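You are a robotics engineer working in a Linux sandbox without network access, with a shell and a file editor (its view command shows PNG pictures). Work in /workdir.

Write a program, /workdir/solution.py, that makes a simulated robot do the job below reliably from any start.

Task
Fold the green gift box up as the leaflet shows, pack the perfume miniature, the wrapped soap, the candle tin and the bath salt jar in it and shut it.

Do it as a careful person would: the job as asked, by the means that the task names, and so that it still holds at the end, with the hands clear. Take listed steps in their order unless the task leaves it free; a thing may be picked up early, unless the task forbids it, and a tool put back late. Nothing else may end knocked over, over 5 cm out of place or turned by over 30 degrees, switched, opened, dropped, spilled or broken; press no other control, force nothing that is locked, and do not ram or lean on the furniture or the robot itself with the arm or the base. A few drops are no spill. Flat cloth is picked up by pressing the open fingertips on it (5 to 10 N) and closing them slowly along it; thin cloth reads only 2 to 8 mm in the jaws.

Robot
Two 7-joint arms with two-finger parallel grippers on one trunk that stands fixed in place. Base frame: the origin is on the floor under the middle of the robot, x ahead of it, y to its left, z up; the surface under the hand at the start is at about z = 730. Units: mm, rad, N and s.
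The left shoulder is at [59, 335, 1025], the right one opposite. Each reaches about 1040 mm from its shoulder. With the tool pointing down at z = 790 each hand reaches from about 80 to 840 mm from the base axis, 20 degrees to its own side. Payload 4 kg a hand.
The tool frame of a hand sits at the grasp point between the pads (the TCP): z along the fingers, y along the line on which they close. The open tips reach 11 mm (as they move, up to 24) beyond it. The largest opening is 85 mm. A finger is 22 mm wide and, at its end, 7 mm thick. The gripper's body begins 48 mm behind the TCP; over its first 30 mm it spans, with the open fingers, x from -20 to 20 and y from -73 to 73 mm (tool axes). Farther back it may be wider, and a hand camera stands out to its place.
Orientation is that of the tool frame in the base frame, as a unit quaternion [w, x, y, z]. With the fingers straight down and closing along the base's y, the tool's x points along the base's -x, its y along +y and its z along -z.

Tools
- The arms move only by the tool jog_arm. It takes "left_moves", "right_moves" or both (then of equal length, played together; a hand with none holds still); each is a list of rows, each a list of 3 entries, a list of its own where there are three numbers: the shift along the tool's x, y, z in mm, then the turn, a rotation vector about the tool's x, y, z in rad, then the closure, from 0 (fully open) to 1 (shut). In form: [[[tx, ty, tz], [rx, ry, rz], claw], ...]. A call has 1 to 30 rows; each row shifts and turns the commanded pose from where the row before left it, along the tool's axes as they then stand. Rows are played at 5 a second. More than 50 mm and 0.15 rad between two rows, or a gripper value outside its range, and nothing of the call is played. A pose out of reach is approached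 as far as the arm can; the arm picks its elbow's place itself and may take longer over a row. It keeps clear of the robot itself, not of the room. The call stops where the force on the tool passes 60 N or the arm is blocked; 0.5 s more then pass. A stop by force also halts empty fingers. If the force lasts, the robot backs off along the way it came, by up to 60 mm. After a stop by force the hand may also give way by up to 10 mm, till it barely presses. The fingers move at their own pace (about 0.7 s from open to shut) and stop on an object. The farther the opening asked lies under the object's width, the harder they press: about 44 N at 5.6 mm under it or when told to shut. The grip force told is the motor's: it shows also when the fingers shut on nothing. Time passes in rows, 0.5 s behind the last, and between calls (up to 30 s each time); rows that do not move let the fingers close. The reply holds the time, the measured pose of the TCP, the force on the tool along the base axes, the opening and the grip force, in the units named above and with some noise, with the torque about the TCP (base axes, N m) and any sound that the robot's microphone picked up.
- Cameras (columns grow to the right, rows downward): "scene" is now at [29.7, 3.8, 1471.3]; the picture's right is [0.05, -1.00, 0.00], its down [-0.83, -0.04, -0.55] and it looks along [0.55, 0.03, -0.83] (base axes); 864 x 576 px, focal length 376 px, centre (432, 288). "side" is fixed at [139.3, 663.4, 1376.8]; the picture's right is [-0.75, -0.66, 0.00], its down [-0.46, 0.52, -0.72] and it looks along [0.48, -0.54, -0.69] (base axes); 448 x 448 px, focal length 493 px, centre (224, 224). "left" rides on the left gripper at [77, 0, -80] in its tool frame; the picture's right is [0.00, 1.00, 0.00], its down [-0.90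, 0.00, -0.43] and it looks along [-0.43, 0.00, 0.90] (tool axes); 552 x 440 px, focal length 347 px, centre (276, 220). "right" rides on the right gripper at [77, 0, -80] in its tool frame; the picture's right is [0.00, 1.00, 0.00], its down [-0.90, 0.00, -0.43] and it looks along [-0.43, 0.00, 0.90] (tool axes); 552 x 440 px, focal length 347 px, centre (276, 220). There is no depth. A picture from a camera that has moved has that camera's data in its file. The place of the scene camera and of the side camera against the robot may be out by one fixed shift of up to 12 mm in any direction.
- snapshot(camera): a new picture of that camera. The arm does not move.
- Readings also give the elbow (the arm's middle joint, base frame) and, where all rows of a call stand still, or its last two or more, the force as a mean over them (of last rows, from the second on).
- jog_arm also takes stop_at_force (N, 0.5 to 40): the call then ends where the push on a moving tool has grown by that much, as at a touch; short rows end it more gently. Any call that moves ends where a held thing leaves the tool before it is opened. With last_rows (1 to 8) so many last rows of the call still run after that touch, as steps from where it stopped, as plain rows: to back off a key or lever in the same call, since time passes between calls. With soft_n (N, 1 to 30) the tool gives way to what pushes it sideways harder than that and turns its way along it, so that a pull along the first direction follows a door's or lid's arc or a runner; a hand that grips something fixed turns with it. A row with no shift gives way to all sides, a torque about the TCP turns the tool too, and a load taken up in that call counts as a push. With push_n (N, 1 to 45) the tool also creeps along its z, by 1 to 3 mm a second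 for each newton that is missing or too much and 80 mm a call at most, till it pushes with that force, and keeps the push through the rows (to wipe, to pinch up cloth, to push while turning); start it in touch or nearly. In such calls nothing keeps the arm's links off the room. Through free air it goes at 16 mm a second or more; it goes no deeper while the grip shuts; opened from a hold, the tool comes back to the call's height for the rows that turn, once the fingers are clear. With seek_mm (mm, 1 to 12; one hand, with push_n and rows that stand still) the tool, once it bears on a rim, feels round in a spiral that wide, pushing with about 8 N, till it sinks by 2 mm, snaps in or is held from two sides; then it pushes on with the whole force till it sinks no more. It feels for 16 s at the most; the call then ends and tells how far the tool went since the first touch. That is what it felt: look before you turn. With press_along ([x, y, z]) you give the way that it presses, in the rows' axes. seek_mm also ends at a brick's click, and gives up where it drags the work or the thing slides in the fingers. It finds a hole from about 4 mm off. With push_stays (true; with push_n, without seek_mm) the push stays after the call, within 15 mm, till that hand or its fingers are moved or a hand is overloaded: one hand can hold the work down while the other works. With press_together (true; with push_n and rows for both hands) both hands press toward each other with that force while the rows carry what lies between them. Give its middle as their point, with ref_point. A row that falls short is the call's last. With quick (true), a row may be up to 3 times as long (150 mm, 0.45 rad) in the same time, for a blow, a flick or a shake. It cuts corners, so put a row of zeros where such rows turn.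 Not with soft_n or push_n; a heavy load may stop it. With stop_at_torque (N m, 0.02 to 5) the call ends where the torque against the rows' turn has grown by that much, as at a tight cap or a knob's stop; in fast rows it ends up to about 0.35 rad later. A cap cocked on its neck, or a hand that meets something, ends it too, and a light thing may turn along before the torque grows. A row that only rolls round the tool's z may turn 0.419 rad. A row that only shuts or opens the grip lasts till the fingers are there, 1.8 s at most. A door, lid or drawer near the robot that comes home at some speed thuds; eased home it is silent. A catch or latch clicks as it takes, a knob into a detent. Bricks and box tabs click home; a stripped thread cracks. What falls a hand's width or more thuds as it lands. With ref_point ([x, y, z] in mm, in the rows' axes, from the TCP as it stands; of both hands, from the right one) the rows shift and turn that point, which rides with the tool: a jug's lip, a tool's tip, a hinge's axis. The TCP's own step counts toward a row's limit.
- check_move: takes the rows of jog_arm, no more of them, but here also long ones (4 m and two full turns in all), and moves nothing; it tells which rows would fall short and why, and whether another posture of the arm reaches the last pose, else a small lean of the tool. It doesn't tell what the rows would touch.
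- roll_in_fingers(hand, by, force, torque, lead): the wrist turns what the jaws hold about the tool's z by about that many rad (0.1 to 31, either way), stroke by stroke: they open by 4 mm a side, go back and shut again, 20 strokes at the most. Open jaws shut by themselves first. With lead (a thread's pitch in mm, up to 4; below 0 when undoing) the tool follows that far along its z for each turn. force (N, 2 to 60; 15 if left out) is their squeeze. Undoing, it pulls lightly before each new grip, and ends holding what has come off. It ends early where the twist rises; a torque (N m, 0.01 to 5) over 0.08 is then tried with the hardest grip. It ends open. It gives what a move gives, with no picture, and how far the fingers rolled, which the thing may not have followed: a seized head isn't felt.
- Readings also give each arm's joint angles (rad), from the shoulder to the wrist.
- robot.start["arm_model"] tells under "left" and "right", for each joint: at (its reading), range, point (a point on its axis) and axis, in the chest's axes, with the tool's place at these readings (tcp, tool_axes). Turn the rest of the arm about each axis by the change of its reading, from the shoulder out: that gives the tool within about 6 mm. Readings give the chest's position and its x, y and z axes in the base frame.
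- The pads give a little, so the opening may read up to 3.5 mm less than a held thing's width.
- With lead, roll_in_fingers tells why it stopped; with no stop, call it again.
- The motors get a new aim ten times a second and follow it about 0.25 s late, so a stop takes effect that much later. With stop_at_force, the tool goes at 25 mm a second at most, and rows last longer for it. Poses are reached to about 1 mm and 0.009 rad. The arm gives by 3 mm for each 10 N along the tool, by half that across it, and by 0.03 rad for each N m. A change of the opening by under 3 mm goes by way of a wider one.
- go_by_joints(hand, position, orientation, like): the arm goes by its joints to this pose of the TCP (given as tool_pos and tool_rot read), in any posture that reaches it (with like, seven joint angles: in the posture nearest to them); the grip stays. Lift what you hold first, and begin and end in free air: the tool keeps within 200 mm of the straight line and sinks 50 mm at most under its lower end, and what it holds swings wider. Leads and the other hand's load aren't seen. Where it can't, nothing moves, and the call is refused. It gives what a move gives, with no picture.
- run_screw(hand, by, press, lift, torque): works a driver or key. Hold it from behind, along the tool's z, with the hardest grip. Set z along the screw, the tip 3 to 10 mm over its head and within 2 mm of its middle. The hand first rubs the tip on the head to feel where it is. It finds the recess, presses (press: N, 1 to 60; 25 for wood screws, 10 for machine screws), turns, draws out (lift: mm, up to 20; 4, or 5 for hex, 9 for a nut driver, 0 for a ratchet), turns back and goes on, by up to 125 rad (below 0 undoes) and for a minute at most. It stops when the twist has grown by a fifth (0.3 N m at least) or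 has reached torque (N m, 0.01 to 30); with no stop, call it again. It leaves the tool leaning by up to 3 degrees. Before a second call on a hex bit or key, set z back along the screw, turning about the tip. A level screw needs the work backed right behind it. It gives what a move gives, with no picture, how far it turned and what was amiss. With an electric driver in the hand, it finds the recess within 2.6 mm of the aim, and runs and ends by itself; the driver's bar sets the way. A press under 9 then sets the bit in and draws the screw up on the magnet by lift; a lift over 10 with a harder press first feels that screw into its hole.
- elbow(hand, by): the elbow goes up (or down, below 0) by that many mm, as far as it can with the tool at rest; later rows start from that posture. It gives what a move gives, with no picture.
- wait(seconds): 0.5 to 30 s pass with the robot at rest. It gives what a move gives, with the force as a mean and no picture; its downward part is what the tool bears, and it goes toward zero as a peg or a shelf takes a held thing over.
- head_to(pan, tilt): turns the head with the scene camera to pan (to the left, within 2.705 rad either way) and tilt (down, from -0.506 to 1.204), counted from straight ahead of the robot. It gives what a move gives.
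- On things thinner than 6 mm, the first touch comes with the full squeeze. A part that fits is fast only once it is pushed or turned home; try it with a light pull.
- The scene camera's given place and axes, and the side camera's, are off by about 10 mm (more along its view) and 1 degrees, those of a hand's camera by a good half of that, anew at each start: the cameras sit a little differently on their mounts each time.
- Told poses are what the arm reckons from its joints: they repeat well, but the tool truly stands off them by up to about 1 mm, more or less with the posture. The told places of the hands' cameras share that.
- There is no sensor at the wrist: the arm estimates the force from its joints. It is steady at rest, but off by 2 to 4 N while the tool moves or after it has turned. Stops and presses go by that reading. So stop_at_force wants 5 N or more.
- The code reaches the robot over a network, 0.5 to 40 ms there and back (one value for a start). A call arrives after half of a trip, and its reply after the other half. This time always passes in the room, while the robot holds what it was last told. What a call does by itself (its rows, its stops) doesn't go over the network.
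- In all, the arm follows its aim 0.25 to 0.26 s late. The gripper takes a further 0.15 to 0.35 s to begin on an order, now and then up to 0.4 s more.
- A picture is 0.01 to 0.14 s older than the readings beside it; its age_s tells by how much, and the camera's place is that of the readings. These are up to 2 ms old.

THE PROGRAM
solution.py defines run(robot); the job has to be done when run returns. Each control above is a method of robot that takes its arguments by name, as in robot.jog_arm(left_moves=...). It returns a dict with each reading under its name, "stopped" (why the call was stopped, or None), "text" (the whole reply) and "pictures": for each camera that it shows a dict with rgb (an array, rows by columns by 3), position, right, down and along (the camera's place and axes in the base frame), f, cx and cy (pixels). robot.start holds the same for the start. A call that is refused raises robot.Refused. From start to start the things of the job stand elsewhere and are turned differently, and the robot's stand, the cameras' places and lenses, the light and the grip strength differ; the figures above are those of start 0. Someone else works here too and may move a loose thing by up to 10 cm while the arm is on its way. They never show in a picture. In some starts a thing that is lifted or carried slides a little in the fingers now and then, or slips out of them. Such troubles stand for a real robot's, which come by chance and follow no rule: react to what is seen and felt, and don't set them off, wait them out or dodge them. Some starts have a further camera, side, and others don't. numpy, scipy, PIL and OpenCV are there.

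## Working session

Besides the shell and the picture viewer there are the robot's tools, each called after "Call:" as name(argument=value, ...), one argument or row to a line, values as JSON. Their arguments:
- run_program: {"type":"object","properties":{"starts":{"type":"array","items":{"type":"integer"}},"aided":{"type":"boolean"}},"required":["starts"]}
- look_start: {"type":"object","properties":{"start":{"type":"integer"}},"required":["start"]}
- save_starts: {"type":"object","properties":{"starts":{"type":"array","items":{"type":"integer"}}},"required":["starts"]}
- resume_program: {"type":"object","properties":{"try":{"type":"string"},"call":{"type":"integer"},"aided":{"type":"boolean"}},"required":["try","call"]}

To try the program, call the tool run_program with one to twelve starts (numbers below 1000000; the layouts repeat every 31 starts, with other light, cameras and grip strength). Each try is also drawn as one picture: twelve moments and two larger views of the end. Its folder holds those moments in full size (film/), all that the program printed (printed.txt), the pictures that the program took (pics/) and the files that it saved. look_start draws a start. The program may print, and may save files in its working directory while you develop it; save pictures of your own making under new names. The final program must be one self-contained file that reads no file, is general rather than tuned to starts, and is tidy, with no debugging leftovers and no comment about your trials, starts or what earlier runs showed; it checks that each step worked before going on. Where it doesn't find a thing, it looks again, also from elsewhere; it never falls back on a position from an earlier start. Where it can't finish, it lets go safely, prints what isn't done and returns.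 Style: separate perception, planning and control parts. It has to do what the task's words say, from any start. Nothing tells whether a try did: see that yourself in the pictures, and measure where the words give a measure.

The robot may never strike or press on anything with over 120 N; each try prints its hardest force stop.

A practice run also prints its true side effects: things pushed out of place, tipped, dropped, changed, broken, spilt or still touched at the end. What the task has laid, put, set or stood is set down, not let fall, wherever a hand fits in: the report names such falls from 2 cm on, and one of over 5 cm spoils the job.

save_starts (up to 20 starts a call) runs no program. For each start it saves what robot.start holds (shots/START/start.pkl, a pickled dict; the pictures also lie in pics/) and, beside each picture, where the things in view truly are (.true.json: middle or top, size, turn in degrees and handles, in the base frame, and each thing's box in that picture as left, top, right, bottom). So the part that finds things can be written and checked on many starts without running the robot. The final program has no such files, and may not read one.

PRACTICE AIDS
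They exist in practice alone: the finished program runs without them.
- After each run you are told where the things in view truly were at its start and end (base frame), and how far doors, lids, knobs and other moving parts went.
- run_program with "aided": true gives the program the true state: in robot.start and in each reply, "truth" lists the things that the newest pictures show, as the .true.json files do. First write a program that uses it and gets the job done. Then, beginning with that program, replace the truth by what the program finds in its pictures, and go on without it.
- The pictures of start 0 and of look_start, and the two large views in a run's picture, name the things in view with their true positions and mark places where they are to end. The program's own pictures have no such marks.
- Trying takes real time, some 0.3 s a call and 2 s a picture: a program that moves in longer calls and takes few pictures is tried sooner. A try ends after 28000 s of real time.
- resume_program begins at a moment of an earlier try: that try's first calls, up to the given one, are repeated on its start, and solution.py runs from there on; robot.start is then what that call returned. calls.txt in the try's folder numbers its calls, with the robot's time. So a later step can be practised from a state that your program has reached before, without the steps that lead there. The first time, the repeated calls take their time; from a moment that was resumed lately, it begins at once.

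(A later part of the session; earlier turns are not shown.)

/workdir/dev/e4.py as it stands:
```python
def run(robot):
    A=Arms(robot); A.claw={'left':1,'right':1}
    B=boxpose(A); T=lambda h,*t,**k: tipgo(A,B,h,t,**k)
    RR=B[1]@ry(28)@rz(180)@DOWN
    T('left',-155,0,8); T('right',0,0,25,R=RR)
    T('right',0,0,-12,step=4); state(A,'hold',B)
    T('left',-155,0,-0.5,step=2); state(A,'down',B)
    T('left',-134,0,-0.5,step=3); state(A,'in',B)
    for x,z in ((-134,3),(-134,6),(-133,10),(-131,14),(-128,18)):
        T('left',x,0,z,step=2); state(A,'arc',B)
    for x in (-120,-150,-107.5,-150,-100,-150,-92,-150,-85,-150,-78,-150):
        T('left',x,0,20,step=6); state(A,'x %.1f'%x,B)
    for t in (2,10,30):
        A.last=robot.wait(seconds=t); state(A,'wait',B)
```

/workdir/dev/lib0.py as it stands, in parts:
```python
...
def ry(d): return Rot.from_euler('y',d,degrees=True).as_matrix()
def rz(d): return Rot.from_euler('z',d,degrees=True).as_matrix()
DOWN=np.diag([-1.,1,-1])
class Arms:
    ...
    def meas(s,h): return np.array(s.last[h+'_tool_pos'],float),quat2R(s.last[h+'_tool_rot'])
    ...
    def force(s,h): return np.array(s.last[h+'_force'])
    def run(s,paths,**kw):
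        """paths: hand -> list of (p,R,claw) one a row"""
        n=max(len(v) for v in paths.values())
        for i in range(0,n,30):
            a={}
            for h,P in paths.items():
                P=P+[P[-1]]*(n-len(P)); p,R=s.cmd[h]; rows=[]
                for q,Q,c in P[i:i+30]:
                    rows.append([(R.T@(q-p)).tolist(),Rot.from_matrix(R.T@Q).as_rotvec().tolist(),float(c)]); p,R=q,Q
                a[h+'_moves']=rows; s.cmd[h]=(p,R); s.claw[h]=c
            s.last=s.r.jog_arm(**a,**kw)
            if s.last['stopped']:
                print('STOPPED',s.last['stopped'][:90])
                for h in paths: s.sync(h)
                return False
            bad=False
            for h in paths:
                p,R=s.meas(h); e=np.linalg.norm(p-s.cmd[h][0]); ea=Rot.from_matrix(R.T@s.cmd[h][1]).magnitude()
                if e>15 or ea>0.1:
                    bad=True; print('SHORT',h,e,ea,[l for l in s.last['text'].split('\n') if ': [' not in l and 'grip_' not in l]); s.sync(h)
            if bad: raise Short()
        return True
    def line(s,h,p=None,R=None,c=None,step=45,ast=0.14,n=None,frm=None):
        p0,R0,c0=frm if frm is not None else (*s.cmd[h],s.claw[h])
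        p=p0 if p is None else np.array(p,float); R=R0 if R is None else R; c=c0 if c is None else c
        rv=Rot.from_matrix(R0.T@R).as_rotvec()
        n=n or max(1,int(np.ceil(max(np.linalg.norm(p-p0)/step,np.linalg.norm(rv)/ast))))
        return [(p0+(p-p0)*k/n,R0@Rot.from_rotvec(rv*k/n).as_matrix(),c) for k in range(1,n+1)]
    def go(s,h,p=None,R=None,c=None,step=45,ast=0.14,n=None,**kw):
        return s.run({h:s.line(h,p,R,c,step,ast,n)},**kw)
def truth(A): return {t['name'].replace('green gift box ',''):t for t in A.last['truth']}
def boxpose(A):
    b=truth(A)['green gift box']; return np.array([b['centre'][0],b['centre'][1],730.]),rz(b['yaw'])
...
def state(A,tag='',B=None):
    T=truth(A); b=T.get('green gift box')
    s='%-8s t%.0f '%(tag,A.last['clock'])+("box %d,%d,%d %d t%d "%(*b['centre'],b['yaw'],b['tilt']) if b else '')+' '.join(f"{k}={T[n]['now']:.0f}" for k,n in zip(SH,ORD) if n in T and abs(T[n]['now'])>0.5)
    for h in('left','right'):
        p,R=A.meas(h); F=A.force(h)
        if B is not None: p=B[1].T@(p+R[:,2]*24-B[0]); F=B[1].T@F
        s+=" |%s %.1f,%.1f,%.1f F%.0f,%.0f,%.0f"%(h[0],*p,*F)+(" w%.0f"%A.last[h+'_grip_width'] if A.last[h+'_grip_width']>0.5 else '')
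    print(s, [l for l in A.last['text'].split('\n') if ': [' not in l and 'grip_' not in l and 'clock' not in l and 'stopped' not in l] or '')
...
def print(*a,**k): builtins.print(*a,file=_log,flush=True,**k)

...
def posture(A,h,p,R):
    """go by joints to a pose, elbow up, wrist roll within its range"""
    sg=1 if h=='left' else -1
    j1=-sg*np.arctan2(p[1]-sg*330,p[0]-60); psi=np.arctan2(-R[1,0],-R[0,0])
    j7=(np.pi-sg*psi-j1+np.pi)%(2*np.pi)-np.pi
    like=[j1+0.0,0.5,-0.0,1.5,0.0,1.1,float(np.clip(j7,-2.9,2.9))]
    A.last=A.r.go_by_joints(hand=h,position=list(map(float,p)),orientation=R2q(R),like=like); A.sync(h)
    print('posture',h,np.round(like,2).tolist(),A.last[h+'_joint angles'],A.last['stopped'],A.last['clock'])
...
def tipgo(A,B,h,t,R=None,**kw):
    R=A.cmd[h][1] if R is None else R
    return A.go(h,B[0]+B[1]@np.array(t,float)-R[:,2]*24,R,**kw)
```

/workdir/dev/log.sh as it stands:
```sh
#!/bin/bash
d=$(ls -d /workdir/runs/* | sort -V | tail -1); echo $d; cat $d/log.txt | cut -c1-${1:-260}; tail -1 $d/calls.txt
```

Call:
resume_program(
  try="runs/009_start25",
  call=5,
  aided=true,
)

```text
start 25: the program crashed; ended at 28 s after 3 calls; force stops 0; side effects: coffret is still touched; picture: runs/011_start25/film.png
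truly, at the start (base frame, mm): green gift box middle [523.0, 9.0, 731.0], turned -81.0 degrees; perfume miniature middle [374.0, -317.0, 749.0], turned 110.0 degrees; green gift box inside top [525.0, 9.0, 733.0], turned -81.0 degrees; wrapped soap middle [346.0, -238.0, 749.0], turned 114.0 degrees; candle tin middle [468.0, -283.0, 750.0], turned 110.0 degrees; bath salt jar middle [440.0, -204.0, 751.0], turned 110.0 degrees; green gift box inner wall middle [385.0, -13.0, 731.0], turned to 0.0 degrees (shut 90.0, open 0.0); green gift box wall top middle [406.0, -9.0, 731.0], turned to -0.0 degrees (shut 90.0, open 0.0); green gift box front wall middle [428.0, -6.0, 731.0], turned to -0.0 degrees (shut 90.0, open 0.0); green gift box left front ear middle [409.0, 108.0, 731.0], turned to 0.0 degrees (shut 90.0, open 0.0); green gift box left side middle [505.0, 123.0, 731.0], turned to 0.0 degrees (shut 90.0, open 0.0); green gift box right front ear middle [446.0, -120.0, 731.0], turned to 0.0 degrees (shut 90.0, open 0.0); goods board middle [405.0, -261.0, 734.0], turned 110.0 degrees; green gift box right side middle [541.0, -105.0, 731.0], turned to 0.0 degrees (shut 90.0, open 0.0); green gift box back wall middle [618.0, 24.0, 731.0], turned to -0.0 degrees (shut 90.0, open 0.0); green gift box left back ear middle [599.0, 138.0, 731.0], turned to 0.0 degrees (shut 90.0, open 0.0)
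truly, at the end (base frame, mm): green gift box middle [523.0, 9.0, 731.0], turned -81.0 degrees; perfume miniature middle [374.0, -317.0, 749.0], turned 110.0 degrees; green gift box inside top [525.0, 10.0, 733.0], turned -81.0 degrees; wrapped soap middle [346.0, -238.0, 749.0], turned 114.0 degrees; candle tin middle [468.0, -283.0, 750.0], turned 110.0 degrees; bath salt jar middle [440.0, -204.0, 751.0], turned 110.0 degrees; green gift box left side middle [505.0, 124.0, 731.0], turned to 0.1 degrees (shut 90.0, open 0.0); green gift box back wall middle [618.0, 24.0, 731.0], turned to 0.1 degrees (shut 90.0, open 0.0); green gift box front wall middle [429.0, -6.0, 731.0], turned to 0.0 degrees (shut 90.0, open 0.0); green gift box right side middle [541.0, -105.0, 731.0], turned to 0.1 degrees (shut 90.0, open 0.0); green gift box left front ear middle [409.0, 108.0, 732.0], turned to 0.0 degrees (shut 90.0, open 0.0); green gift box left back ear middle [599.0, 138.0, 731.0], turned to 0.1 degrees (shut 90.0, open 0.0); green gift box wall top middle [406.0, -9.0, 731.0], turned to 0.0 degrees (shut 90.0, open 0.0); green gift box inner wall middle [385.0, -13.0, 732.0], turned to -0.0 degrees (shut 90.0, open 0.0); green gift box right back ear middle [635.0, -90.0, 731.0], turned to 0.1 degrees (shut 90.0, open 0.0); green gift box right front ear middle [446.0, -120.0, 732.0], turned to 0.0 degrees (shut 90.0, open 0.0)
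truly, parts that move: green gift box inner wall turns from 90 (shut) to 0 (open) degrees: 0 at the start, 0 to 0 on the way, -0 at the end; green gift box wall top turns from 90 (shut) to 0 (open) degrees: -0 at the start, -0 to -0 on the way, 0 at the end; green gift box front wall turns from 90 (shut) to 0 (open) degrees: -0 at the start, -0 to -0 on the way, 0 at the end; green gift box left front ear turns from 90 (shut) to 0 (open) degrees: 0 at the start, 0 to 0 on the way, 0 at the end; green gift box left side turns from 90 (shut) to 0 (open) degrees: 0 at the start, 0 to 0.1 on the way, 0.1 at the end; green gift box right front ear turns from 90 (shut) to 0 (open) degrees: 0 at the start, 0 to 0 on the way, 0 at the end; green gift box right side turns from 90 (shut) to 0 (open) degrees: 0 at the start, 0 to 0.1 on the way, 0.1 at the end; green gift box back wall turns from 90 (shut) to 0 (open) degrees: -0 at the start, -0 to 0.1 on the way, 0.1 at the end
Traceback (most recent call last):
  File "solution.py", line 93, in run
    T('right',0,0,-12,step=4); state(A,'hold',B)
    ~^^^^^^^^^^^^^^^^^^^^^^^^
  File "solution.py", line 90, in <lambda>
    B=boxpose(A); T=lambda h,*t,**k: tipgo(A,B,h,t,**k)
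                                     ~~~~~^^^^^^^^^^^^^
  File "solution.py", line 87, in tipgo
    return A.go(h,B[0]+B[1]@np.array(t,float)-R[:,2]*24,R,**kw)
           ~~~~^^^^^^^^^^^^^^^^^^^^^^^^^^^^^^^^^^^^^^^^^^^^^^^^
  File "solution.py", line 46, in go
    return s.run({h:s.line(h,p,R,c,step,ast,n)},**kw)
           ~~~~~^^^^^^^^^^^^^^^^^^^^^^^^^^^^^^^^^^^^^
  File "solution.py", line 37, in run
    if bad: raise Short()
            ^^^^^^^^^^^^^
<run_path>.Short
```

```bash
/workdir/dev/log.sh 170
```

```text
/workdir/runs/011_start25
SHORT right 19.009775867041476 0.007853709187686141 ['clock: 27.5']
8 27.5 s jog_arm
```

```bash
cd /workdir; sed -i "s/if e>15 or ea>0.1:/if e>40 or 'out of reach' in s.last['text']:/" dev/lib0.py; cat dev/lib0.py dev/e4.py > solution.py
```

```text
(no output)
```

Call:
resume_program(
  try="runs/009_start25",
  call=5,
  aided=true,
)

```text
start 25: the program ran to its end; ended at 110 s after 25 calls; force stops 0; side effects: coffret is still touched; picture: runs/012_start25/film.png
truly, at the start (base frame, mm): green gift box middle [523.0, 9.0, 731.0], turned -81.0 degrees; perfume miniature middle [374.0, -317.0, 749.0], turned 110.0 degrees; green gift box inside top [525.0, 9.0, 733.0], turned -81.0 degrees; wrapped soap middle [346.0, -238.0, 749.0], turned 114.0 degrees; candle tin middle [468.0, -283.0, 750.0], turned 110.0 degrees; bath salt jar middle [440.0, -204.0, 751.0], turned 110.0 degrees; green gift box inner wall middle [385.0, -13.0, 731.0], turned to 0.0 degrees (shut 90.0, open 0.0); green gift box wall top middle [406.0, -9.0, 731.0], turned to -0.0 degrees (shut 90.0, open 0.0); green gift box front wall middle [428.0, -6.0, 731.0], turned to -0.0 degrees (shut 90.0, open 0.0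); green gift box left front ear middle [409.0, 108.0, 731.0], turned to 0.0 degrees (shut 90.0, open 0.0); green gift box left side middle [505.0, 123.0, 731.0], turned to 0.0 degrees (shut 90.0, open 0.0); green gift box right front ear middle [446.0, -120.0, 731.0], turned to 0.0 degrees (shut 90.0, open 0.0); goods board middle [405.0, -261.0, 734.0], turned 110.0 degrees; green gift box right side middle [541.0, -105.0, 731.0], turned to 0.0 degrees (shut 90.0, open 0.0); green gift box back wall middle [618.0, 24.0, 731.0], turned to -0.0 degrees (shut 90.0, open 0.0); green gift box left back ear middle [599.0, 138.0, 731.0], turned to 0.0 degrees (shut 90.0, open 0.0)
truly, at the end (base frame, mm): green gift box middle [528.0, 8.0, 731.0], turned -81.0 degrees; perfume miniature middle [374.0, -317.0, 749.0], turned 110.0 degrees; green gift box inside top [530.0, 8.0, 733.0], turned -81.0 degrees; wrapped soap middle [346.0, -238.0, 749.0], turned 114.0 degrees; candle tin middle [468.0, -283.0, 750.0], turned 110.0 degrees; bath salt jar middle [440.0, -204.0, 751.0], turned 110.0 degrees; green gift box left side middle [509.0, 122.0, 734.0], turned to 7.6 degrees (shut 90.0, open 0.0); green gift box back wall middle [623.0, 23.0, 732.0], turned to 0.2 degrees (shut 90.0, open 0.0); green gift box front wall middle [434.0, -8.0, 732.0], turned to 0.2 degrees (shut 90.0, open 0.0); green gift box left front ear middle [414.0, 106.0, 734.0], turned to -0.0 degrees (shut 90.0, open 0.0); green gift box right side middle [547.0, -106.0, 732.0], turned to 0.3 degrees (shut 90.0, open 0.0); green gift box left back ear middle [603.0, 137.0, 734.0], turned to 0.1 degrees (shut 90.0, open 0.0); green gift box wall top middle [411.0, -12.0, 732.0], turned to -0.0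 degrees (shut 90.0, open 0.0); green gift box inner wall middle [390.0, -15.0, 732.0], turned to -0.0 degrees (shut 90.0, open 0.0); green gift box right back ear middle [641.0, -91.0, 732.0], turned to 0.7 degrees (shut 90.0, open 0.0); green gift box right front ear middle [451.0, -122.0, 732.0], turned to 0.3 degrees (shut 90.0, open 0.0)
truly, parts that move: green gift box inner wall turns from 90 (shut) to 0 (open) degrees: 0 at the start, 0 to 0 on the way, -0 at the end; green gift box wall top turns from 90 (shut) to 0 (open) degrees: -0 at the start, -0 to -0 on the way, -0 at the end; green gift box front wall turns from 90 (shut) to 0 (open) degrees: -0 at the start, -0 to 0.3 on the way, 0.2 at the end; green gift box left front ear turns from 90 (shut) to 0 (open) degrees: 0 at the start, 0 to 0 on the way, -0 at the end; green gift box left side turns from 90 (shut) to 0 (open) degrees: 0 at the start, 0 to 25.5 on the way, 7.6 at the end; green gift box right front ear turns from 90 (shut) to 0 (open) degrees: 0 at the start, 0 to 0.3 on the way, 0.3 at the end; green gift box right side turns from 90 (shut) to 0 (open) degrees: 0 at the start, 0 to 0.3 on the way, 0.3 at the end; green gift box back wall turns from 90 (shut) to 0 (open) degrees: -0 at the start, -0 to 0.3 on the way, 0.2 at the end
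```

```bash
/workdir/dev/log.sh 170
```

```text
/workdir/runs/012_start25
hold     t28 box 523,9,731 -81 t0  |l -155.0,-1.0,8.5 F-1,-1,-1 |r -0.1,0.2,7.1 F8,-10,34 
down     t29 box 523,9,731 -81 t0  |l -155.3,-1.2,-0.1 F-1,-1,-0 |r -0.2,0.4,7.1 F8,-10,35 
in       t31 box 523,9,731 -81 t0  |l -145.5,-1.5,0.0 F-18,-3,5 |r -0.2,0.5,7.1 F8,-10,34 
arc      t32 box 523,9,731 -81 t0 Ls=1 |l -145.6,-1.6,0.8 F-16,-2,-2 |r -0.1,0.5,7.1 F8,-10,34 
arc      t33 box 523,9,731 -81 t0 Ls=5 |l -145.3,-1.5,3.2 F-15,-2,-3 |r -0.1,0.6,7.1 F8,-10,34 
arc      t34 box 524,9,731 -81 t0 Ls=10 |l -144.8,-1.4,6.5 F-16,-0,-2 |r -0.1,0.7,7.1 F8,-10,34 
arc      t35 box 524,9,731 -81 t0 Ls=16 |l -144.0,-1.2,10.4 F-17,0,-2 |r 0.0,0.8,7.2 F8,-10,34 
arc      t36 box 524,9,731 -81 t0 Ls=26 |l -141.6,-1.2,16.4 F-18,0,0 |r 0.1,1.0,7.2 F8,-10,34 
x -120.0 t37 box 527,6,731 -81 t0 Ls=8 Rbe=1 |l -120.9,-1.2,19.8 F-1,-1,-2 |r 1.6,4.0,7.1 F9,-5,33 
x -150.0 t39 box 527,6,731 -81 t0 Ls=8 Rbe=1 |l -150.4,-1.3,20.6 F-0,-1,-1 |r 1.5,4.1,7.1 F9,-5,32 
x -107.5 t42 box 527,6,731 -81 t0 Ls=8 Rbe=1 |l -107.6,-1.2,19.4 F-1,-1,-0 |r 1.4,4.2,7.1 F9,-5,32 
x -150.0 t44 box 527,6,731 -81 t0 Ls=8 Rbe=1 |l -149.7,-1.4,19.8 F-1,-1,-2 |r 1.4,4.3,7.1 F10,-5,32 
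x -100.0 t47 box 527,6,731 -81 t0 Ls=8 Rbe=1 |l -99.7,-0.9,19.3 F-1,-1,-0 |r 1.2,4.4,7.1 F10,-5,32 
x -150.0 t50 box 527,6,731 -81 t0 Ls=8 Rbe=1 |l -150.0,-1.0,20.3 F-1,-1,-2 |r 1.2,4.7,7.0 F10,-5,32 
x -92.0  t52 box 527,6,731 -81 t0 Ls=8 Rbe=1 |l -92.2,-1.0,19.8 F-1,-1,-2 |r 1.1,4.9,7.0 F9,-4,32 
x -150.0 t55 box 527,6,731 -81 t0 Ls=8 Rbe=1 |l -150.5,-0.0,20.3 F-0,-1,-1 |r 1.0,4.9,7.0 F9,-4,32 
x -85.0  t57 box 528,7,731 -81 t0 Ls=8 Rbe=1 |l -85.1,-0.5,20.0 F-1,-2,-1 |r 0.9,5.0,7.1 F8,-3,31 
x -150.0 t60 box 528,7,731 -81 t0 Ls=8 Rbe=1 |l -149.9,-0.9,19.6 F-0,-1,-1 |r 0.8,5.1,7.1 F8,-3,32 
x -78.0  t63 box 528,7,731 -81 t0 Ls=8 Rbe=1 |l -77.8,-0.3,19.8 F-2,-2,-1 |r 0.8,5.1,7.1 F7,-3,32 
x -150.0 t66 box 528,7,731 -81 t0 Ls=8 Rbe=1 |l -150.1,-1.2,20.1 F1,-1,-1 |r 0.7,5.2,7.1 F6,-3,31 
wait     t68 box 528,7,731 -81 t0 Ls=8 Rbe=1 |l -150.0,-1.2,20.0 F0,-1,-1 |r 0.6,5.0,7.1 F6,-2,31 
wait     t79 box 528,7,731 -81 t0 Ls=8 Rbe=1 |l -150.0,-1.2,20.0 F-1,-2,-2 |r 0.4,5.1,7.1 F6,-2,30 
wait     t110 box 528,8,731 -81 t0 Ls=8 Rbe=1 |l -150.0,-1.2,20.0 F-1,-1,-1 |r -0.1,5.6,7.2 F6,-2,29 
30 109.6 s wait
```

```bash
cd /workdir; cat >> dev/lib0.py <<'E'
def press(A,h,N,it=3):
    for _ in range(it):
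        F=A.force(h); e=F-[0,0,N]
        if np.linalg.norm(e)<2.5: break
        A.go(h,A.cmd[h][0]+0.5*e,step=4)
def tips(A,B,h,pts,R=None,c=None):
    R=A.cmd[h][1] if R is None else R
    return [(B[0]+B[1]@np.array(t,float)-R[:,2]*24,R,A.claw[h] if c is None else c) for t in pts]
E
cat > dev/e4.py <<'E'
def run(robot):
    A=Arms(robot); A.claw={'left':1,'right':1}
    B=boxpose(A); T=lambda h,*t,**k: tipgo(A,B,h,t,**k)
    RR=B[1]@ry(28)@rz(180)@DOWN
    T('left',-155,0,8); T('right',0,0,25,R=RR)
    T('right',0,0,-3,step=4); press(A,'right',30); state(A,'hold',B)
    T('left',-155,0,-0.5,step=2)
    T('left',-136,0,-0.5,step=3); state(A,'in',B)
    for a0,a1 in ((0,20),(20,35),(35,50)):
        pts=[]
        for a in np.radians(np.linspace(a0,a1,5)[1:]):
            e=np.array([-np.cos(a),0,np.sin(a)]); t=np.array([np.sin(a),0,np.cos(a)])
            pts.append(np.array([-96.5-10.6,0,0])+e*(38.5-9.5)+t*min(2.5,a*8))
        A.run({'left':tips(A,B,'left',pts)}); state(A,'arc',B)
    T('left',-152,0,27,step=10); state(A,'off',B)
    T('left',-150,0,6,step=10)
    for x,z in ((-138,6),(-131,12),(-123,18),(-150,20)):
        T('left',x,0,z,step=4); state(A,'x %.1f'%x,B)
    for x in (-115,-150,-107.5,-150,-100,-150,-92,-150,-85,-150,-78,-150):
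        T('left',x,0,20,step=6); state(A,'x %.1f'%x,B)
    for t in (2,10,30):
        A.last=robot.wait(seconds=t); state(A,'wait',B)
E
cat dev/lib0.py dev/e4.py > solution.py
```

```text
(no output)
```

Call:
resume_program(
  try="runs/009_start25",
  call=5,
  aided=true,
)

```text
start 25: the program ran to its end; ended at 117 s after 32 calls; force stops 0; side effects: coffret is still touched; picture: runs/013_start25/film.png
truly, at the start (base frame, mm): green gift box middle [523.0, 9.0, 731.0], turned -81.0 degrees; perfume miniature middle [374.0, -317.0, 749.0], turned 110.0 degrees; green gift box inside top [525.0, 9.0, 733.0], turned -81.0 degrees; wrapped soap middle [346.0, -238.0, 749.0], turned 114.0 degrees; candle tin middle [468.0, -283.0, 750.0], turned 110.0 degrees; bath salt jar middle [440.0, -204.0, 751.0], turned 110.0 degrees; green gift box inner wall middle [385.0, -13.0, 731.0], turned to 0.0 degrees (shut 90.0, open 0.0); green gift box wall top middle [406.0, -9.0, 731.0], turned to -0.0 degrees (shut 90.0, open 0.0); green gift box front wall middle [428.0, -6.0, 731.0], turned to -0.0 degrees (shut 90.0, open 0.0); green gift box left front ear middle [409.0, 108.0, 731.0], turned to 0.0 degrees (shut 90.0, open 0.0); green gift box left side middle [505.0, 123.0, 731.0], turned to 0.0 degrees (shut 90.0, open 0.0); green gift box right front ear middle [446.0, -120.0, 731.0], turned to 0.0 degrees (shut 90.0, open 0.0); goods board middle [405.0, -261.0, 734.0], turned 110.0 degrees; green gift box right side middle [541.0, -105.0, 731.0], turned to 0.0 degrees (shut 90.0, open 0.0); green gift box back wall middle [618.0, 24.0, 731.0], turned to -0.0 degrees (shut 90.0, open 0.0); green gift box left back ear middle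 [599.0, 138.0, 731.0], turned to 0.0 degrees (shut 90.0, open 0.0)
truly, at the end (base frame, mm): green gift box middle [525.0, 6.0, 731.0], turned -81.0 degrees; perfume miniature middle [374.0, -317.0, 749.0], turned 110.0 degrees; green gift box inside top [526.0, 6.0, 733.0], turned -81.0 degrees; wrapped soap middle [346.0, -238.0, 749.0], turned 114.0 degrees; candle tin middle [468.0, -283.0, 750.0], turned 110.0 degrees; bath salt jar middle [440.0, -204.0, 751.0], turned 110.0 degrees; green gift box left side middle [507.0, 120.0, 736.0], turned to 14.5 degrees (shut 90.0, open 0.0); green gift box front wall middle [430.0, -9.0, 731.0], turned to 0.0 degrees (shut 90.0, open 0.0); green gift box back wall middle [619.0, 21.0, 731.0], turned to 0.1 degrees (shut 90.0, open 0.0); green gift box right side middle [543.0, -108.0, 732.0], turned to 0.1 degrees (shut 90.0, open 0.0); green gift box left front ear middle [411.0, 104.0, 736.0], turned to -0.0 degrees (shut 90.0, open 0.0); green gift box left back ear middle [600.0, 134.0, 736.0], turned to 0.1 degrees (shut 90.0, open 0.0); green gift box wall top middle [408.0, -13.0, 732.0], turned to -0.0 degrees (shut 90.0, open 0.0); green gift box inner wall middle [386.0, -16.0, 732.0], turned to -0.0 degrees (shut 90.0, open 0.0); green gift box right back ear middle [637.0, -93.0, 732.0], turned to 0.1 degrees (shut 90.0, open 0.0); green gift box right front ear middle [448.0, -123.0, 732.0], turned to 0.0 degrees (shut 90.0, open 0.0)
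truly, parts that move: green gift box inner wall turns from 90 (shut) to 0 (open) degrees: 0 at the start, 0 to 0 on the way, -0 at the end; green gift box wall top turns from 90 (shut) to 0 (open) degrees: -0 at the start, -0 to -0 on the way, -0 at the end; green gift box front wall turns from 90 (shut) to 0 (open) degrees: -0 at the start, -0 to -0 on the way, 0 at the end; green gift box left front ear turns from 90 (shut) to 0 (open) degrees: 0 at the start, 0 to 0 on the way, -0 at the end; green gift box left side turns from 90 (shut) to 0 (open) degrees: 0 at the start, 0 to 38 on the way, 14.5 at the end; green gift box right front ear turns from 90 (shut) to 0 (open) degrees: 0 at the start, 0 to 0 on the way, 0 at the end; green gift box right side turns from 90 (shut) to 0 (open) degrees: 0 at the start, 0 to 0.1 on the way, 0.1 at the end; green gift box back wall turns from 90 (shut) to 0 (open) degrees: -0 at the start, -0 to 0.1 on the way, 0.1 at the end
```

```bash
/workdir/dev/log.sh 170
```

```text
/workdir/runs/013_start25
hold     t29 box 523,9,731 -81 t0  |l -155.2,-1.1,8.4 F-2,-1,-1 |r -0.1,0.0,7.4 F1,-0,29 
in       t33 box 523,9,731 -81 t0  |l -145.6,-1.2,0.0 F-14,-2,5 |r 0.1,-0.0,7.3 F0,-1,28 
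arc      t34 box 523,8,731 -81 t0 Ls=14 |l -143.1,-1.3,9.2 F-12,-0,-3 |r 1.1,0.3,7.1 F1,-2,29 
arc      t35 box 524,7,731 -81 t0 Ls=25 |l -140.3,-1.0,16.2 F-15,-1,-1 |r 1.7,0.2,7.2 F1,-2,30 
arc      t37 box 524,7,731 -81 t0 Ls=38 |l -135.7,-1.1,23.4 F-17,-0,4 |r 2.2,0.4,7.2 F2,-2,29 
off      t38 box 524,7,731 -81 t0 Ls=14 |l -152.1,-1.1,27.5 F-2,-1,-1 |r 2.3,0.4,7.2 F2,-1,29 
x -138.0 t40 box 524,7,731 -81 t0 Ls=13 |l -142.3,-0.7,6.1 F-8,-1,1 |r 2.3,0.4,7.2 F2,-1,29 
x -131.0 t41 box 524,7,731 -81 t0 Ls=21 |l -140.8,-0.8,11.2 F-15,-1,3 |r 2.3,0.4,7.2 F3,-1,28 
x -123.0 t42 box 524,6,731 -81 t0 Ls=33 |l -136.3,-0.4,18.2 F-19,-0,5 |r 3.6,0.8,7.3 F5,-1,30 
x -150.0 t44 box 524,5,731 -81 t0 Ls=14 |l -149.8,-0.7,20.6 F-1,-2,-1 |r 3.7,0.9,7.3 F5,-2,30 
x -115.0 t46 box 524,5,731 -81 t0 Ls=14 |l -115.3,-1.3,20.1 F-2,1,-1 |r 3.7,0.9,7.3 F6,-1,30 
x -150.0 t48 box 524,5,731 -81 t0 Ls=14 |l -150.0,-1.3,20.8 F-1,-2,-1 |r 3.7,0.9,7.3 F6,-2,29 
x -107.5 t50 box 524,6,731 -81 t0 Ls=14 |l -107.4,-1.1,20.2 F0,-1,-1 |r 3.6,0.9,7.3 F6,-2,29 
x -150.0 t52 box 524,6,731 -81 t0 Ls=14 |l -150.5,-1.1,20.2 F-0,-1,-2 |r 3.6,0.9,7.3 F6,-1,29 
x -100.0 t54 box 525,6,731 -81 t0 Ls=14 |l -99.9,-1.7,20.1 F-1,-1,-1 |r 3.6,0.9,7.3 F5,-1,29 
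x -150.0 t57 box 525,6,731 -81 t0 Ls=14 |l -149.8,-1.0,20.0 F0,-1,-0 |r 3.6,0.9,7.3 F5,-1,30 
x -92.0  t59 box 525,6,731 -81 t0 Ls=14 |l -91.9,-1.2,19.8 F-2,-2,-0 |r 3.5,0.9,7.3 F5,-0,29 
x -150.0 t62 box 525,6,731 -81 t0 Ls=14 |l -150.2,-1.0,20.7 F-1,-1,-1 |r 3.6,1.0,7.3 F5,-1,30 
x -85.0  t64 box 525,6,731 -81 t0 Ls=14 |l -85.6,-0.9,20.1 F-1,-2,-1 |r 3.6,1.0,7.3 F4,-1,29 
x -150.0 t67 box 525,6,731 -81 t0 Ls=14 |l -149.8,-1.3,21.0 F-2,0,-1 |r 3.5,1.0,7.3 F4,-0,28 
x -78.0  t70 box 525,6,731 -81 t0 Ls=14 |l -78.1,-1.0,20.2 F-1,-0,-1 |r 3.5,1.0,7.3 F5,-0,28 
x -150.0 t73 box 525,6,731 -81 t0 Ls=14 |l -149.7,-1.0,20.6 F-1,-0,-2 |r 3.5,1.0,7.3 F5,-0,28 
wait     t76 box 525,6,731 -81 t0 Ls=14 |l -149.6,-0.9,20.5 F-0,-1,-2 |r 3.5,1.0,7.3 F5,-0,27 
wait     t86 box 525,6,731 -81 t0 Ls=14 |l -149.6,-0.9,20.4 F-1,-1,-2 |r 3.3,1.1,7.3 F5,0,27 
wait     t117 box 525,6,731 -81 t0 Ls=14 |l -149.6,-0.9,20.4 F-1,-1,-2 |r 2.9,1.2,7.1 F4,0,27 
37 116.6 s wait
```

```bash
cd /workdir; cat > dev/e4.py <<'E'
def run(robot):
    A=Arms(robot); A.claw={'left':1,'right':1}
    B=boxpose(A); T=lambda h,*t,**k: tipgo(A,B,h,t,**k)
    RR=B[1]@ry(28)@rz(180)@DOWN
    T('left',-155,0,8); T('right',0,0,25,R=RR)
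    T('right',0,0,-3,step=4); press(A,'right',38); state(A,'hold',B)
    T('left',-155,0,-0.5,step=2)
    T('left',-136,0,-0.5,step=3); state(A,'in',B)
    for a0,a1 in ((0,20),(20,35),(35,50),(50,65)):
        pts=[]
        for d in np.linspace(a0,a1,5)[1:]:
            a=np.radians(d); e=np.array([-np.cos(a),0,np.sin(a)]); t=np.array([np.sin(a),0,np.cos(a)])
            pts.append(np.array([-96.5-10.6,0,0])+e*(38.5-0.62*np.interp(d,[0,25,65],[16,14,9]))+t*0.62*np.interp(d,[0,14,25,40],[0,4,6,7]))
        A.run({'left':tips(A,B,'left',pts)}); state(A,'arc',B)
    T('left',-150,0,30,step=10); state(A,'off',B)
    T('left',-150,0,10,step=10)
    for x,z in ((-135,10),(-127,14),(-118,19),(-150,20)):
        T('left',x,0,z,step=4); state(A,'x %.1f'%x,B)
    for x,z in ((-102,20),(-92,20),(-85,20),(-75,20),(-72,12),(-72,4)):
        if z<20: T('left',-75,0,20,step=6)
        T('left',x,0,z,step=6); state(A,'x %.1f'%x,B)
        T('left',-125,0,24,step=8); state(A,'  off',B)
    for t in (2,10,30):
        A.last=robot.wait(seconds=t); state(A,'wait',B)
E
cat dev/lib0.py dev/e4.py > solution.py
```

```text
(no output)
```

Call:
resume_program(
  try="runs/009_start25",
  call=5,
  aided=true,
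)

```text
start 25: the program ran to its end; ended at 116 s after 35 calls; force stops 0; side effects: coffret is still touched; picture: runs/014_start25/film.png
truly, at the start (base frame, mm): green gift box middle [523.0, 9.0, 731.0], turned -81.0 degrees; perfume miniature middle [374.0, -317.0, 749.0], turned 110.0 degrees; green gift box inside top [525.0, 9.0, 733.0], turned -81.0 degrees; wrapped soap middle [346.0, -238.0, 749.0], turned 114.0 degrees; candle tin middle [468.0, -283.0, 750.0], turned 110.0 degrees; bath salt jar middle [440.0, -204.0, 751.0], turned 110.0 degrees; green gift box inner wall middle [385.0, -13.0, 731.0], turned to 0.0 degrees (shut 90.0, open 0.0); green gift box wall top middle [406.0, -9.0, 731.0], turned to -0.0 degrees (shut 90.0, open 0.0); green gift box front wall middle [428.0, -6.0, 731.0], turned to -0.0 degrees (shut 90.0, open 0.0); green gift box left front ear middle [409.0, 108.0, 731.0], turned to 0.0 degrees (shut 90.0, open 0.0); green gift box left side middle [505.0, 123.0, 731.0], turned to 0.0 degrees (shut 90.0, open 0.0); green gift box right front ear middle [446.0, -120.0, 731.0], turned to 0.0 degrees (shut 90.0, open 0.0); goods board middle [405.0, -261.0, 734.0], turned 110.0 degrees; green gift box right side middle [541.0, -105.0, 731.0], turned to 0.0 degrees (shut 90.0, open 0.0); green gift box back wall middle [618.0, 24.0, 731.0], turned to -0.0 degrees (shut 90.0, open 0.0); green gift box left back ear middle [599.0, 138.0, 731.0], turned to 0.0 degrees (shut 90.0, open 0.0)
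truly, at the end (base frame, mm): green gift box middle [525.0, 7.0, 731.0], turned -81.0 degrees; perfume miniature middle [374.0, -317.0, 749.0], turned 110.0 degrees; green gift box inside top [527.0, 7.0, 733.0], turned -81.0 degrees; wrapped soap middle [346.0, -238.0, 749.0], turned 114.0 degrees; candle tin middle [468.0, -283.0, 750.0], turned 110.0 degrees; bath salt jar middle [440.0, -204.0, 751.0], turned 110.0 degrees; green gift box left side middle [510.0, 104.0, 751.0], turned to 84.8 degrees (shut 90.0, open 0.0); green gift box left front ear middle [416.0, 102.0, 749.0], turned to -33.3 degrees (shut 90.0, open 0.0); green gift box front wall middle [430.0, -8.0, 732.0], turned to 0.1 degrees (shut 90.0, open 0.0); green gift box left back ear middle [598.0, 130.0, 749.0], turned to -33.3 degrees (shut 90.0, open 0.0); green gift box back wall middle [620.0, 21.0, 731.0], turned to 0.2 degrees (shut 90.0, open 0.0); green gift box right side middle [543.0, -108.0, 732.0], turned to 0.2 degrees (shut 90.0, open 0.0); green gift box wall top middle [408.0, -11.0, 732.0], turned to -0.0 degrees (shut 90.0, open 0.0); green gift box inner wall middle [387.0, -15.0, 732.0], turned to -0.0 degrees (shut 90.0, open 0.0); green gift box right back ear middle [637.0, -93.0, 732.0], turned to 0.2 degrees (shut 90.0, open 0.0); green gift box right front ear middle [447.0, -122.0, 732.0], turned to 0.0 degrees (shut 90.0, open 0.0)
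truly, parts that move: green gift box inner wall turns from 90 (shut) to 0 (open) degrees: 0 at the start, 0 to 0 on the way, -0 at the end; green gift box wall top turns from 90 (shut) to 0 (open) degrees: -0 at the start, -0 to -0 on the way, -0 at the end; green gift box front wall turns from 90 (shut) to 0 (open) degrees: -0 at the start, -0 to 0.1 on the way, 0.1 at the end; green gift box left front ear turns from 90 (shut) to 0 (open) degrees: 0 at the start, -43 to 0 on the way, -33.3 at the end; green gift box left side turns from 90 (shut) to 0 (open) degrees: 0 at the start, 0 to 151.7 on the way, 84.8 at the end; green gift box right front ear turns from 90 (shut) to 0 (open) degrees: 0 at the start, 0 to 0 on the way, 0 at the end; green gift box right side turns from 90 (shut) to 0 (open) degrees: 0 at the start, 0 to 0.2 on the way, 0.2 at the end; green gift box back wall turns from 90 (shut) to 0 (open) degrees: -0 at the start, -0 to 0.2 on the way, 0.2 at the end
```

```bash
/workdir/dev/log.sh 170
```

```text
/workdir/runs/014_start25
hold     t30 box 523,9,731 -81 t0  |l -155.2,-1.2,8.4 F-2,-1,-1 |r -0.0,-0.1,7.3 F1,-1,37 
in       t33 box 523,9,731 -81 t0  |l -145.5,-1.6,-0.1 F-15,-3,5 |r -0.0,0.0,7.3 F1,-1,37 
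arc      t34 box 523,9,731 -81 t0 Ls=15 |l -143.9,-1.5,9.8 F-14,-0,-3 |r 0.1,0.0,7.3 F1,-2,37 
arc      t36 box 523,9,731 -81 t0 Ls=30 |l -140.5,-1.4,19.2 F-15,-1,0 |r 0.1,0.3,7.0 F-0,-2,37 
arc      t37 box 523,9,731 -81 t0 Ls=48 |l -133.1,-1.1,28.3 F-14,-1,4 |r 0.2,0.4,7.0 F0,-2,37 
arc      t38 box 523,9,731 -81 t0 Ls=67 |l -122.9,-1.3,35.5 F-10,-3,6 |r 0.3,0.4,7.0 F-0,-2,37 
off      t40 box 523,9,731 -81 t0 Ls=30 |l -149.9,-1.4,30.3 F-1,-2,-2 |r 0.3,0.4,7.0 F-0,-1,37 
x -135.0 t42 box 523,9,731 -81 t0 Ls=31 |l -140.2,-1.6,10.8 F-8,-2,2 |r 0.3,0.4,7.0 F0,-1,36 
x -127.0 t43 box 524,9,731 -81 t0 Ls=53 |l -131.5,-0.7,16.1 F-7,-1,3 |r 0.4,0.4,7.0 F0,-1,37 
x -118.0 t44 box 524,9,731 -81 t0 Ls=68 |l -122.0,-0.5,20.3 F-7,-1,1 |r 0.4,0.4,7.0 F1,-1,37 
x -150.0 t46 box 524,9,731 -81 t0 Ls=33 |l -150.8,-1.7,20.6 F-1,-1,-0 |r 0.5,0.5,7.0 F1,-1,37 
x -102.0 t49 box 524,7,731 -81 t0 Ls=90 |l -106.2,-2.9,19.0 F-6,-2,0 |r 2.7,1.1,7.3 F4,-1,36 
  off    t50 box 524,7,731 -81 t0 Ls=57 |l -126.6,-1.3,24.1 F-0,-0,-1 |r 2.7,1.1,7.3 F5,-1,36 
x -92.0  t52 box 525,7,731 -81 t0 Ls=116 |l -96.2,-0.8,20.8 F-7,-2,2 |r 2.7,1.1,7.3 F4,-1,36 
  off    t54 box 525,7,731 -81 t0 Ls=58 |l -126.3,-0.9,23.8 F-1,-1,0 |r 2.7,1.1,7.3 F3,-1,36 
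x -85.0  t56 box 525,7,731 -81 t0 Ls=134 |l -89.6,-0.7,18.9 F-8,-3,1 |r 2.7,1.1,7.3 F3,-0,36 
  off    t58 box 525,7,731 -81 t0 Ls=67 |l -126.0,-0.7,24.1 F-2,-1,-1 |r 2.7,1.1,7.3 F4,-1,36 
x -75.0  t60 box 525,7,731 -81 t0 Ls=139 Lfe=-7 Lbe=-7 |l -85.3,-0.4,20.3 F-14,-4,4 |r 2.8,1.2,7.2 F4,-1,37 
  off    t62 box 525,7,731 -81 t0 Ls=72 Lfe=-1 Lbe=-1 |l -125.5,-0.6,24.6 F-2,-1,-1 |r 2.8,1.2,7.3 F3,-1,37 
x -72.0  t65 box 525,7,731 -81 t0 Ls=146 Lfe=-24 Lbe=-23 |l -81.3,-0.4,18.5 F-17,-6,14 |r 2.9,1.2,7.2 F3,-1,36 
  off    t67 box 525,6,731 -81 t0 Ls=79 Lfe=-10 Lbe=-10 |l -124.7,-1.0,24.5 F-2,-1,-1 |r 2.9,1.3,7.3 F3,-1,36 
x -72.0  t70 box 525,6,731 -81 t0 Ls=152 Lfe=-43 Lbe=-43 |l -77.5,0.2,16.9 F-14,-6,23 |r 2.9,1.3,7.2 F3,-0,35 
  off    t72 box 525,6,731 -81 t0 Ls=85 Lfe=-33 Lbe=-33 |l -124.8,-0.7,25.1 F-0,-1,-2 |r 2.9,1.3,7.3 F3,-1,35 
wait     t75 box 525,6,731 -81 t0 Ls=85 Lfe=-33 Lbe=-33 |l -124.5,-0.8,25.2 F-0,-1,-2 |r 2.9,1.4,7.3 F4,-1,35 
wait     t86 box 525,7,731 -81 t0 Ls=85 Lfe=-33 Lbe=-33 |l -124.5,-0.8,25.2 F-1,-1,-2 |r 2.8,1.4,7.3 F4,-1,35 
wait     t116 box 525,7,731 -81 t0 Ls=85 Lfe=-33 Lbe=-33 |l -124.5,-0.8,25.2 F-1,-1,-2 |r 2.6,1.7,7.3 F3,-0,35 
40 116.1 s wait
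```

```bash
cd /workdir; cat > dev/ops.py <<'E'
Z=np.array([0,0,1.]); GIVE=0.6
def lean(d,deg):
    """rotation that leans an upright hand's top toward the level direction d"""
    d=np.array([d[0],d[1],0.]); return Rot.from_rotvec(np.cross(Z,d/np.linalg.norm(d))*np.radians(deg)).as_matrix()
def hand(cam,ld=None,deg=0):
    """upright hand, camera toward the level direction cam"""
    R=rz(np.degrees(np.arctan2(cam[1],cam[0]))+180)@DOWN
    return lean(ld,deg)@R if deg else R
def psi_of(h,R):
    a=Rot.from_matrix(R@DOWN.T).as_quat(); a=np.degrees(2*np.arctan2(a[2],a[3]))
    return (a+15)%360-15 if h=='left' else (a-15)%360-345
def turnpath(A,h,p,R,c=None):
    p0,R0=A.cmd[h]; a0,a1=psi_of(h,R0),psi_of(h,R)
    t0=Rot.from_matrix(R0@(rz(a0)@DOWN).T).as_rotvec(); t1=Rot.from_matrix(R@(rz(a1)@DOWN).T).as_rotvec()
    n=int(max(np.linalg.norm(p-p0)/45,(abs(np.radians(a1-a0))+np.linalg.norm(t1-t0))/0.135))+1
    return [(p0+(p-p0)*s,Rot.from_rotvec(t0+(t1-t0)*s).as_matrix()@rz(a0+(a1-a0)*s)@DOWN,A.claw[h] if c is None else c) for s in np.arange(1,n+1)/n]
def Wd(B,t): return B[0]+B[1]@np.array(t,float)
def up(A,hs,z=110):
    P={}
    for h in hs:
        p,R=A.cmd[h]; t=(p+R[:,2]*24)[2]-730
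        if t<z-1: P[h]=A.line(h,p+Z*(z-t),step=25)
    if P: A.run(P)
def over(A,B,tg,z=110):
    """tg: hand -> (xy in box frame, R in box frame[, claw])"""
    up(A,tg,z)
    A.run({h:turnpath(A,h,Wd(B,[v[0][0],v[0][1],z])-(B[1]@v[1])[:,2]*24,B[1]@v[1],v[2] if len(v)>2 else 1) for h,v in tg.items()})
def tip(A,B,h):
    p,R=A.meas(h); return B[1].T@(p+R[:,2]*24-B[0])
def hold(A,B,h,xy,N):
    tipgo(A,B,h,[*xy,16],step=30); tipgo(A,B,h,[*xy,1],step=4); press(A,h,N)
def ev(out,d):
    a=np.radians(d); return out*np.cos(a)+Z*np.sin(a), -out*np.sin(a)+Z*np.cos(a)
def raise_flap(A,B,h,H,out,L,N=16,T=7,top=65):
    H=np.array([*H,0.]); out=np.array([*out,0.]); o=out*10.6
    tipgo(A,B,h,H+o+out*(L+8)+Z*8,step=30); tipgo(A,B,h,H+o+out*(L+8)-Z*0.5,step=3)
    tipgo(A,B,h,H+o+out*(L-GIVE*N)-Z*0.5,step=4); state(A,'in',B)
    pts=[]
    for d in np.linspace(0,top,17)[1:]:
        e,t=ev(out,d); pts.append(H+o+e*(L-GIVE*N*np.interp(d,[0,25,65],[1,.88,.56]))+t*GIVE*T*np.interp(d,[0,14,25,40],[0,.57,.86,1]))
    A.run({h:tips(A,B,h,pts)}); state(A,'arc',B)
    tipgo(A,B,h,H+o+out*(L+5)+Z*(L*0.8),step=10); state(A,'off',B)
def overfold(A,B,h,H,out,L,target,T=7,r=None):
    H=np.array([*H,1.5]); out=np.array([*out,0.]); o=out*10.6; r=r or L*0.72
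    def P(d,T=T):
        e,t=ev(out,d); return H+o+e*r-t*1.5+t*GIVE*T
    tipgo(A,B,h,H+o+out*(L+5)+Z*5,step=12)
    # edge against the finger's face, then the finger's corner against the wall
    pts=[H+o+out*(L*np.cos(np.radians(d))-GIVE*T)+Z*(5+(r-5)*(d-25)/65) for d in np.linspace(25,90,9)]
    pts+=[P(d) for d in np.arange(98,target-3,8)]+[P(target-3)]
    A.run({h:tips(A,B,h,pts)})
    for _ in range(5):
        c=tip(A,boxpose(A),h)-H-o; u,z=c@out,c[2]; a=np.degrees(np.arctan2(z,u)+np.arcsin(1.5/np.hypot(u,z))); state(A,'ov %.0f'%a,B)
        if a>target-1.5: break
        A.go(h,A.cmd[h][0]+B[1]@ev(out,a)[1]*min(6,np.radians(target-a)*r*1.5+0.5),step=3)
    A.run({h:tips(A,B,h,[P(d,0) for d in np.arange(target-10,70,-15)]+[H+o+out*22+Z*r])}); state(A,'rest',B)
def fold_ear(A,B,h,sx,sy,target=150,r=27,z=8):
    H=np.array([96.5*sx,73.3*sy,z]); R=B[1].T@A.cmd[h][1]
    def P(d,F=2):
        a=np.radians(d); e=np.array([-sx*np.sin(a),sy*np.cos(a),0]); n=np.array([sx*np.cos(a),sy*np.sin(a),0])
        C=np.array([R[:,0]*a*i+R[:,1]*b*j for a,b in((11,6.5),(7.5,12.5)) for i in(1,-1) for j in(1,-1)])
        return H+e*r+n*(1.5+(C@n).max()-GIVE*F)
    tipgo(A,B,h,H+[sx*45,-sy*8,0],step=25)
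    A.run({h:tips(A,B,h,[P(d) for d in np.linspace(-50,target,18)])}); state(A,'ear',B)
    A.run({h:tips(A,B,h,[P(d,0) for d in np.linspace(target-15,50,6)])}); state(A,'rest',B)
E
cat > dev/e5.py <<'E'
def run(robot):
    A=Arms(robot)
    A.run({'left':A.line('left',[600,520,1100],c=1),'right':A.line('right',[450,-330,1050],c=1)})
    robot.snapshot(camera='scene'); A.last=robot.wait(seconds=0.5)
    B=boxpose(A); yaw=truth(A)['green gift box']['yaw']
    g={'left':np.array([-40,230,0.]),'right':np.array([50,-100,0.])}
    posture(A,'left',Wd(B,g['left']+Z*150),hand([0,1])); posture(A,'right',Wd(B,g['right']+Z*150),hand([0,-1]))
    for h in g: tipgo(A,B,h,g[h]+Z*10,step=30); tipgo(A,B,h,g[h]-Z*2,step=4)
    state(A,'press',B)
    P={h:[] for h in g}; R0={h:A.cmd[h][1] for h in g}
    for s in np.arange(1,16)/15:
        Bs=(B[0]+s*(np.array([415,130,730])-B[0]),rz(yaw+s*(-90-yaw)))
        for h in g: P[h]+=tips(A,Bs,h,[g[h]-Z*2],R=rz(s*(-90-yaw))@R0[h])
    A.run(P); state(A,'moved'); up(A,g)
    A.run({'left':turnpath(A,'left',np.array([480,480,1000]),hand([0,1])),'right':turnpath(A,'right',np.array([480,-250,1000]),hand([0,-1]))})
    robot.snapshot(camera='scene'); A.last=robot.wait(seconds=0.5); print(list(truth(A)))
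    for sx,w,o in((-1,'left','right'),(1,'right','left')):
        B=boxpose(A)
        over(A,B,{w:((sx*150,0),hand([sx,0])),o:((-sx*5,0),hand([-sx,0],[-sx,0],28))})
        hold(A,B,o,(-sx*5,0),38); B=boxpose(A)
        raise_flap(A,B,w,(sx*96.5,0),(sx,0),38.5)
        overfold(A,boxpose(A),w,(sx*96.5,0),(sx,0),38.5,155)
    for sx,w,o in((1,'right','left'),(-1,'left','right')):
        B=boxpose(A)
        over(A,B,{w:((sx*140,-65),hand([sx,0])),o:((-sx*40,0),hand([-sx,0],[-sx,0],25))})
        hold(A,B,o,(-sx*40,0),20)
        for sy in(-1,1):
            B=boxpose(A); over(A,B,{w:((sx*140,sy*65),hand([sx,0]))},z=55)
            fold_ear(A,B,w,sx,sy)
    up(A,['left','right']); state(A,'end'); robot.snapshot(camera='side')
E
cat dev/lib0.py dev/ops.py dev/e5.py > solution.py
```

```text
(no output)
```

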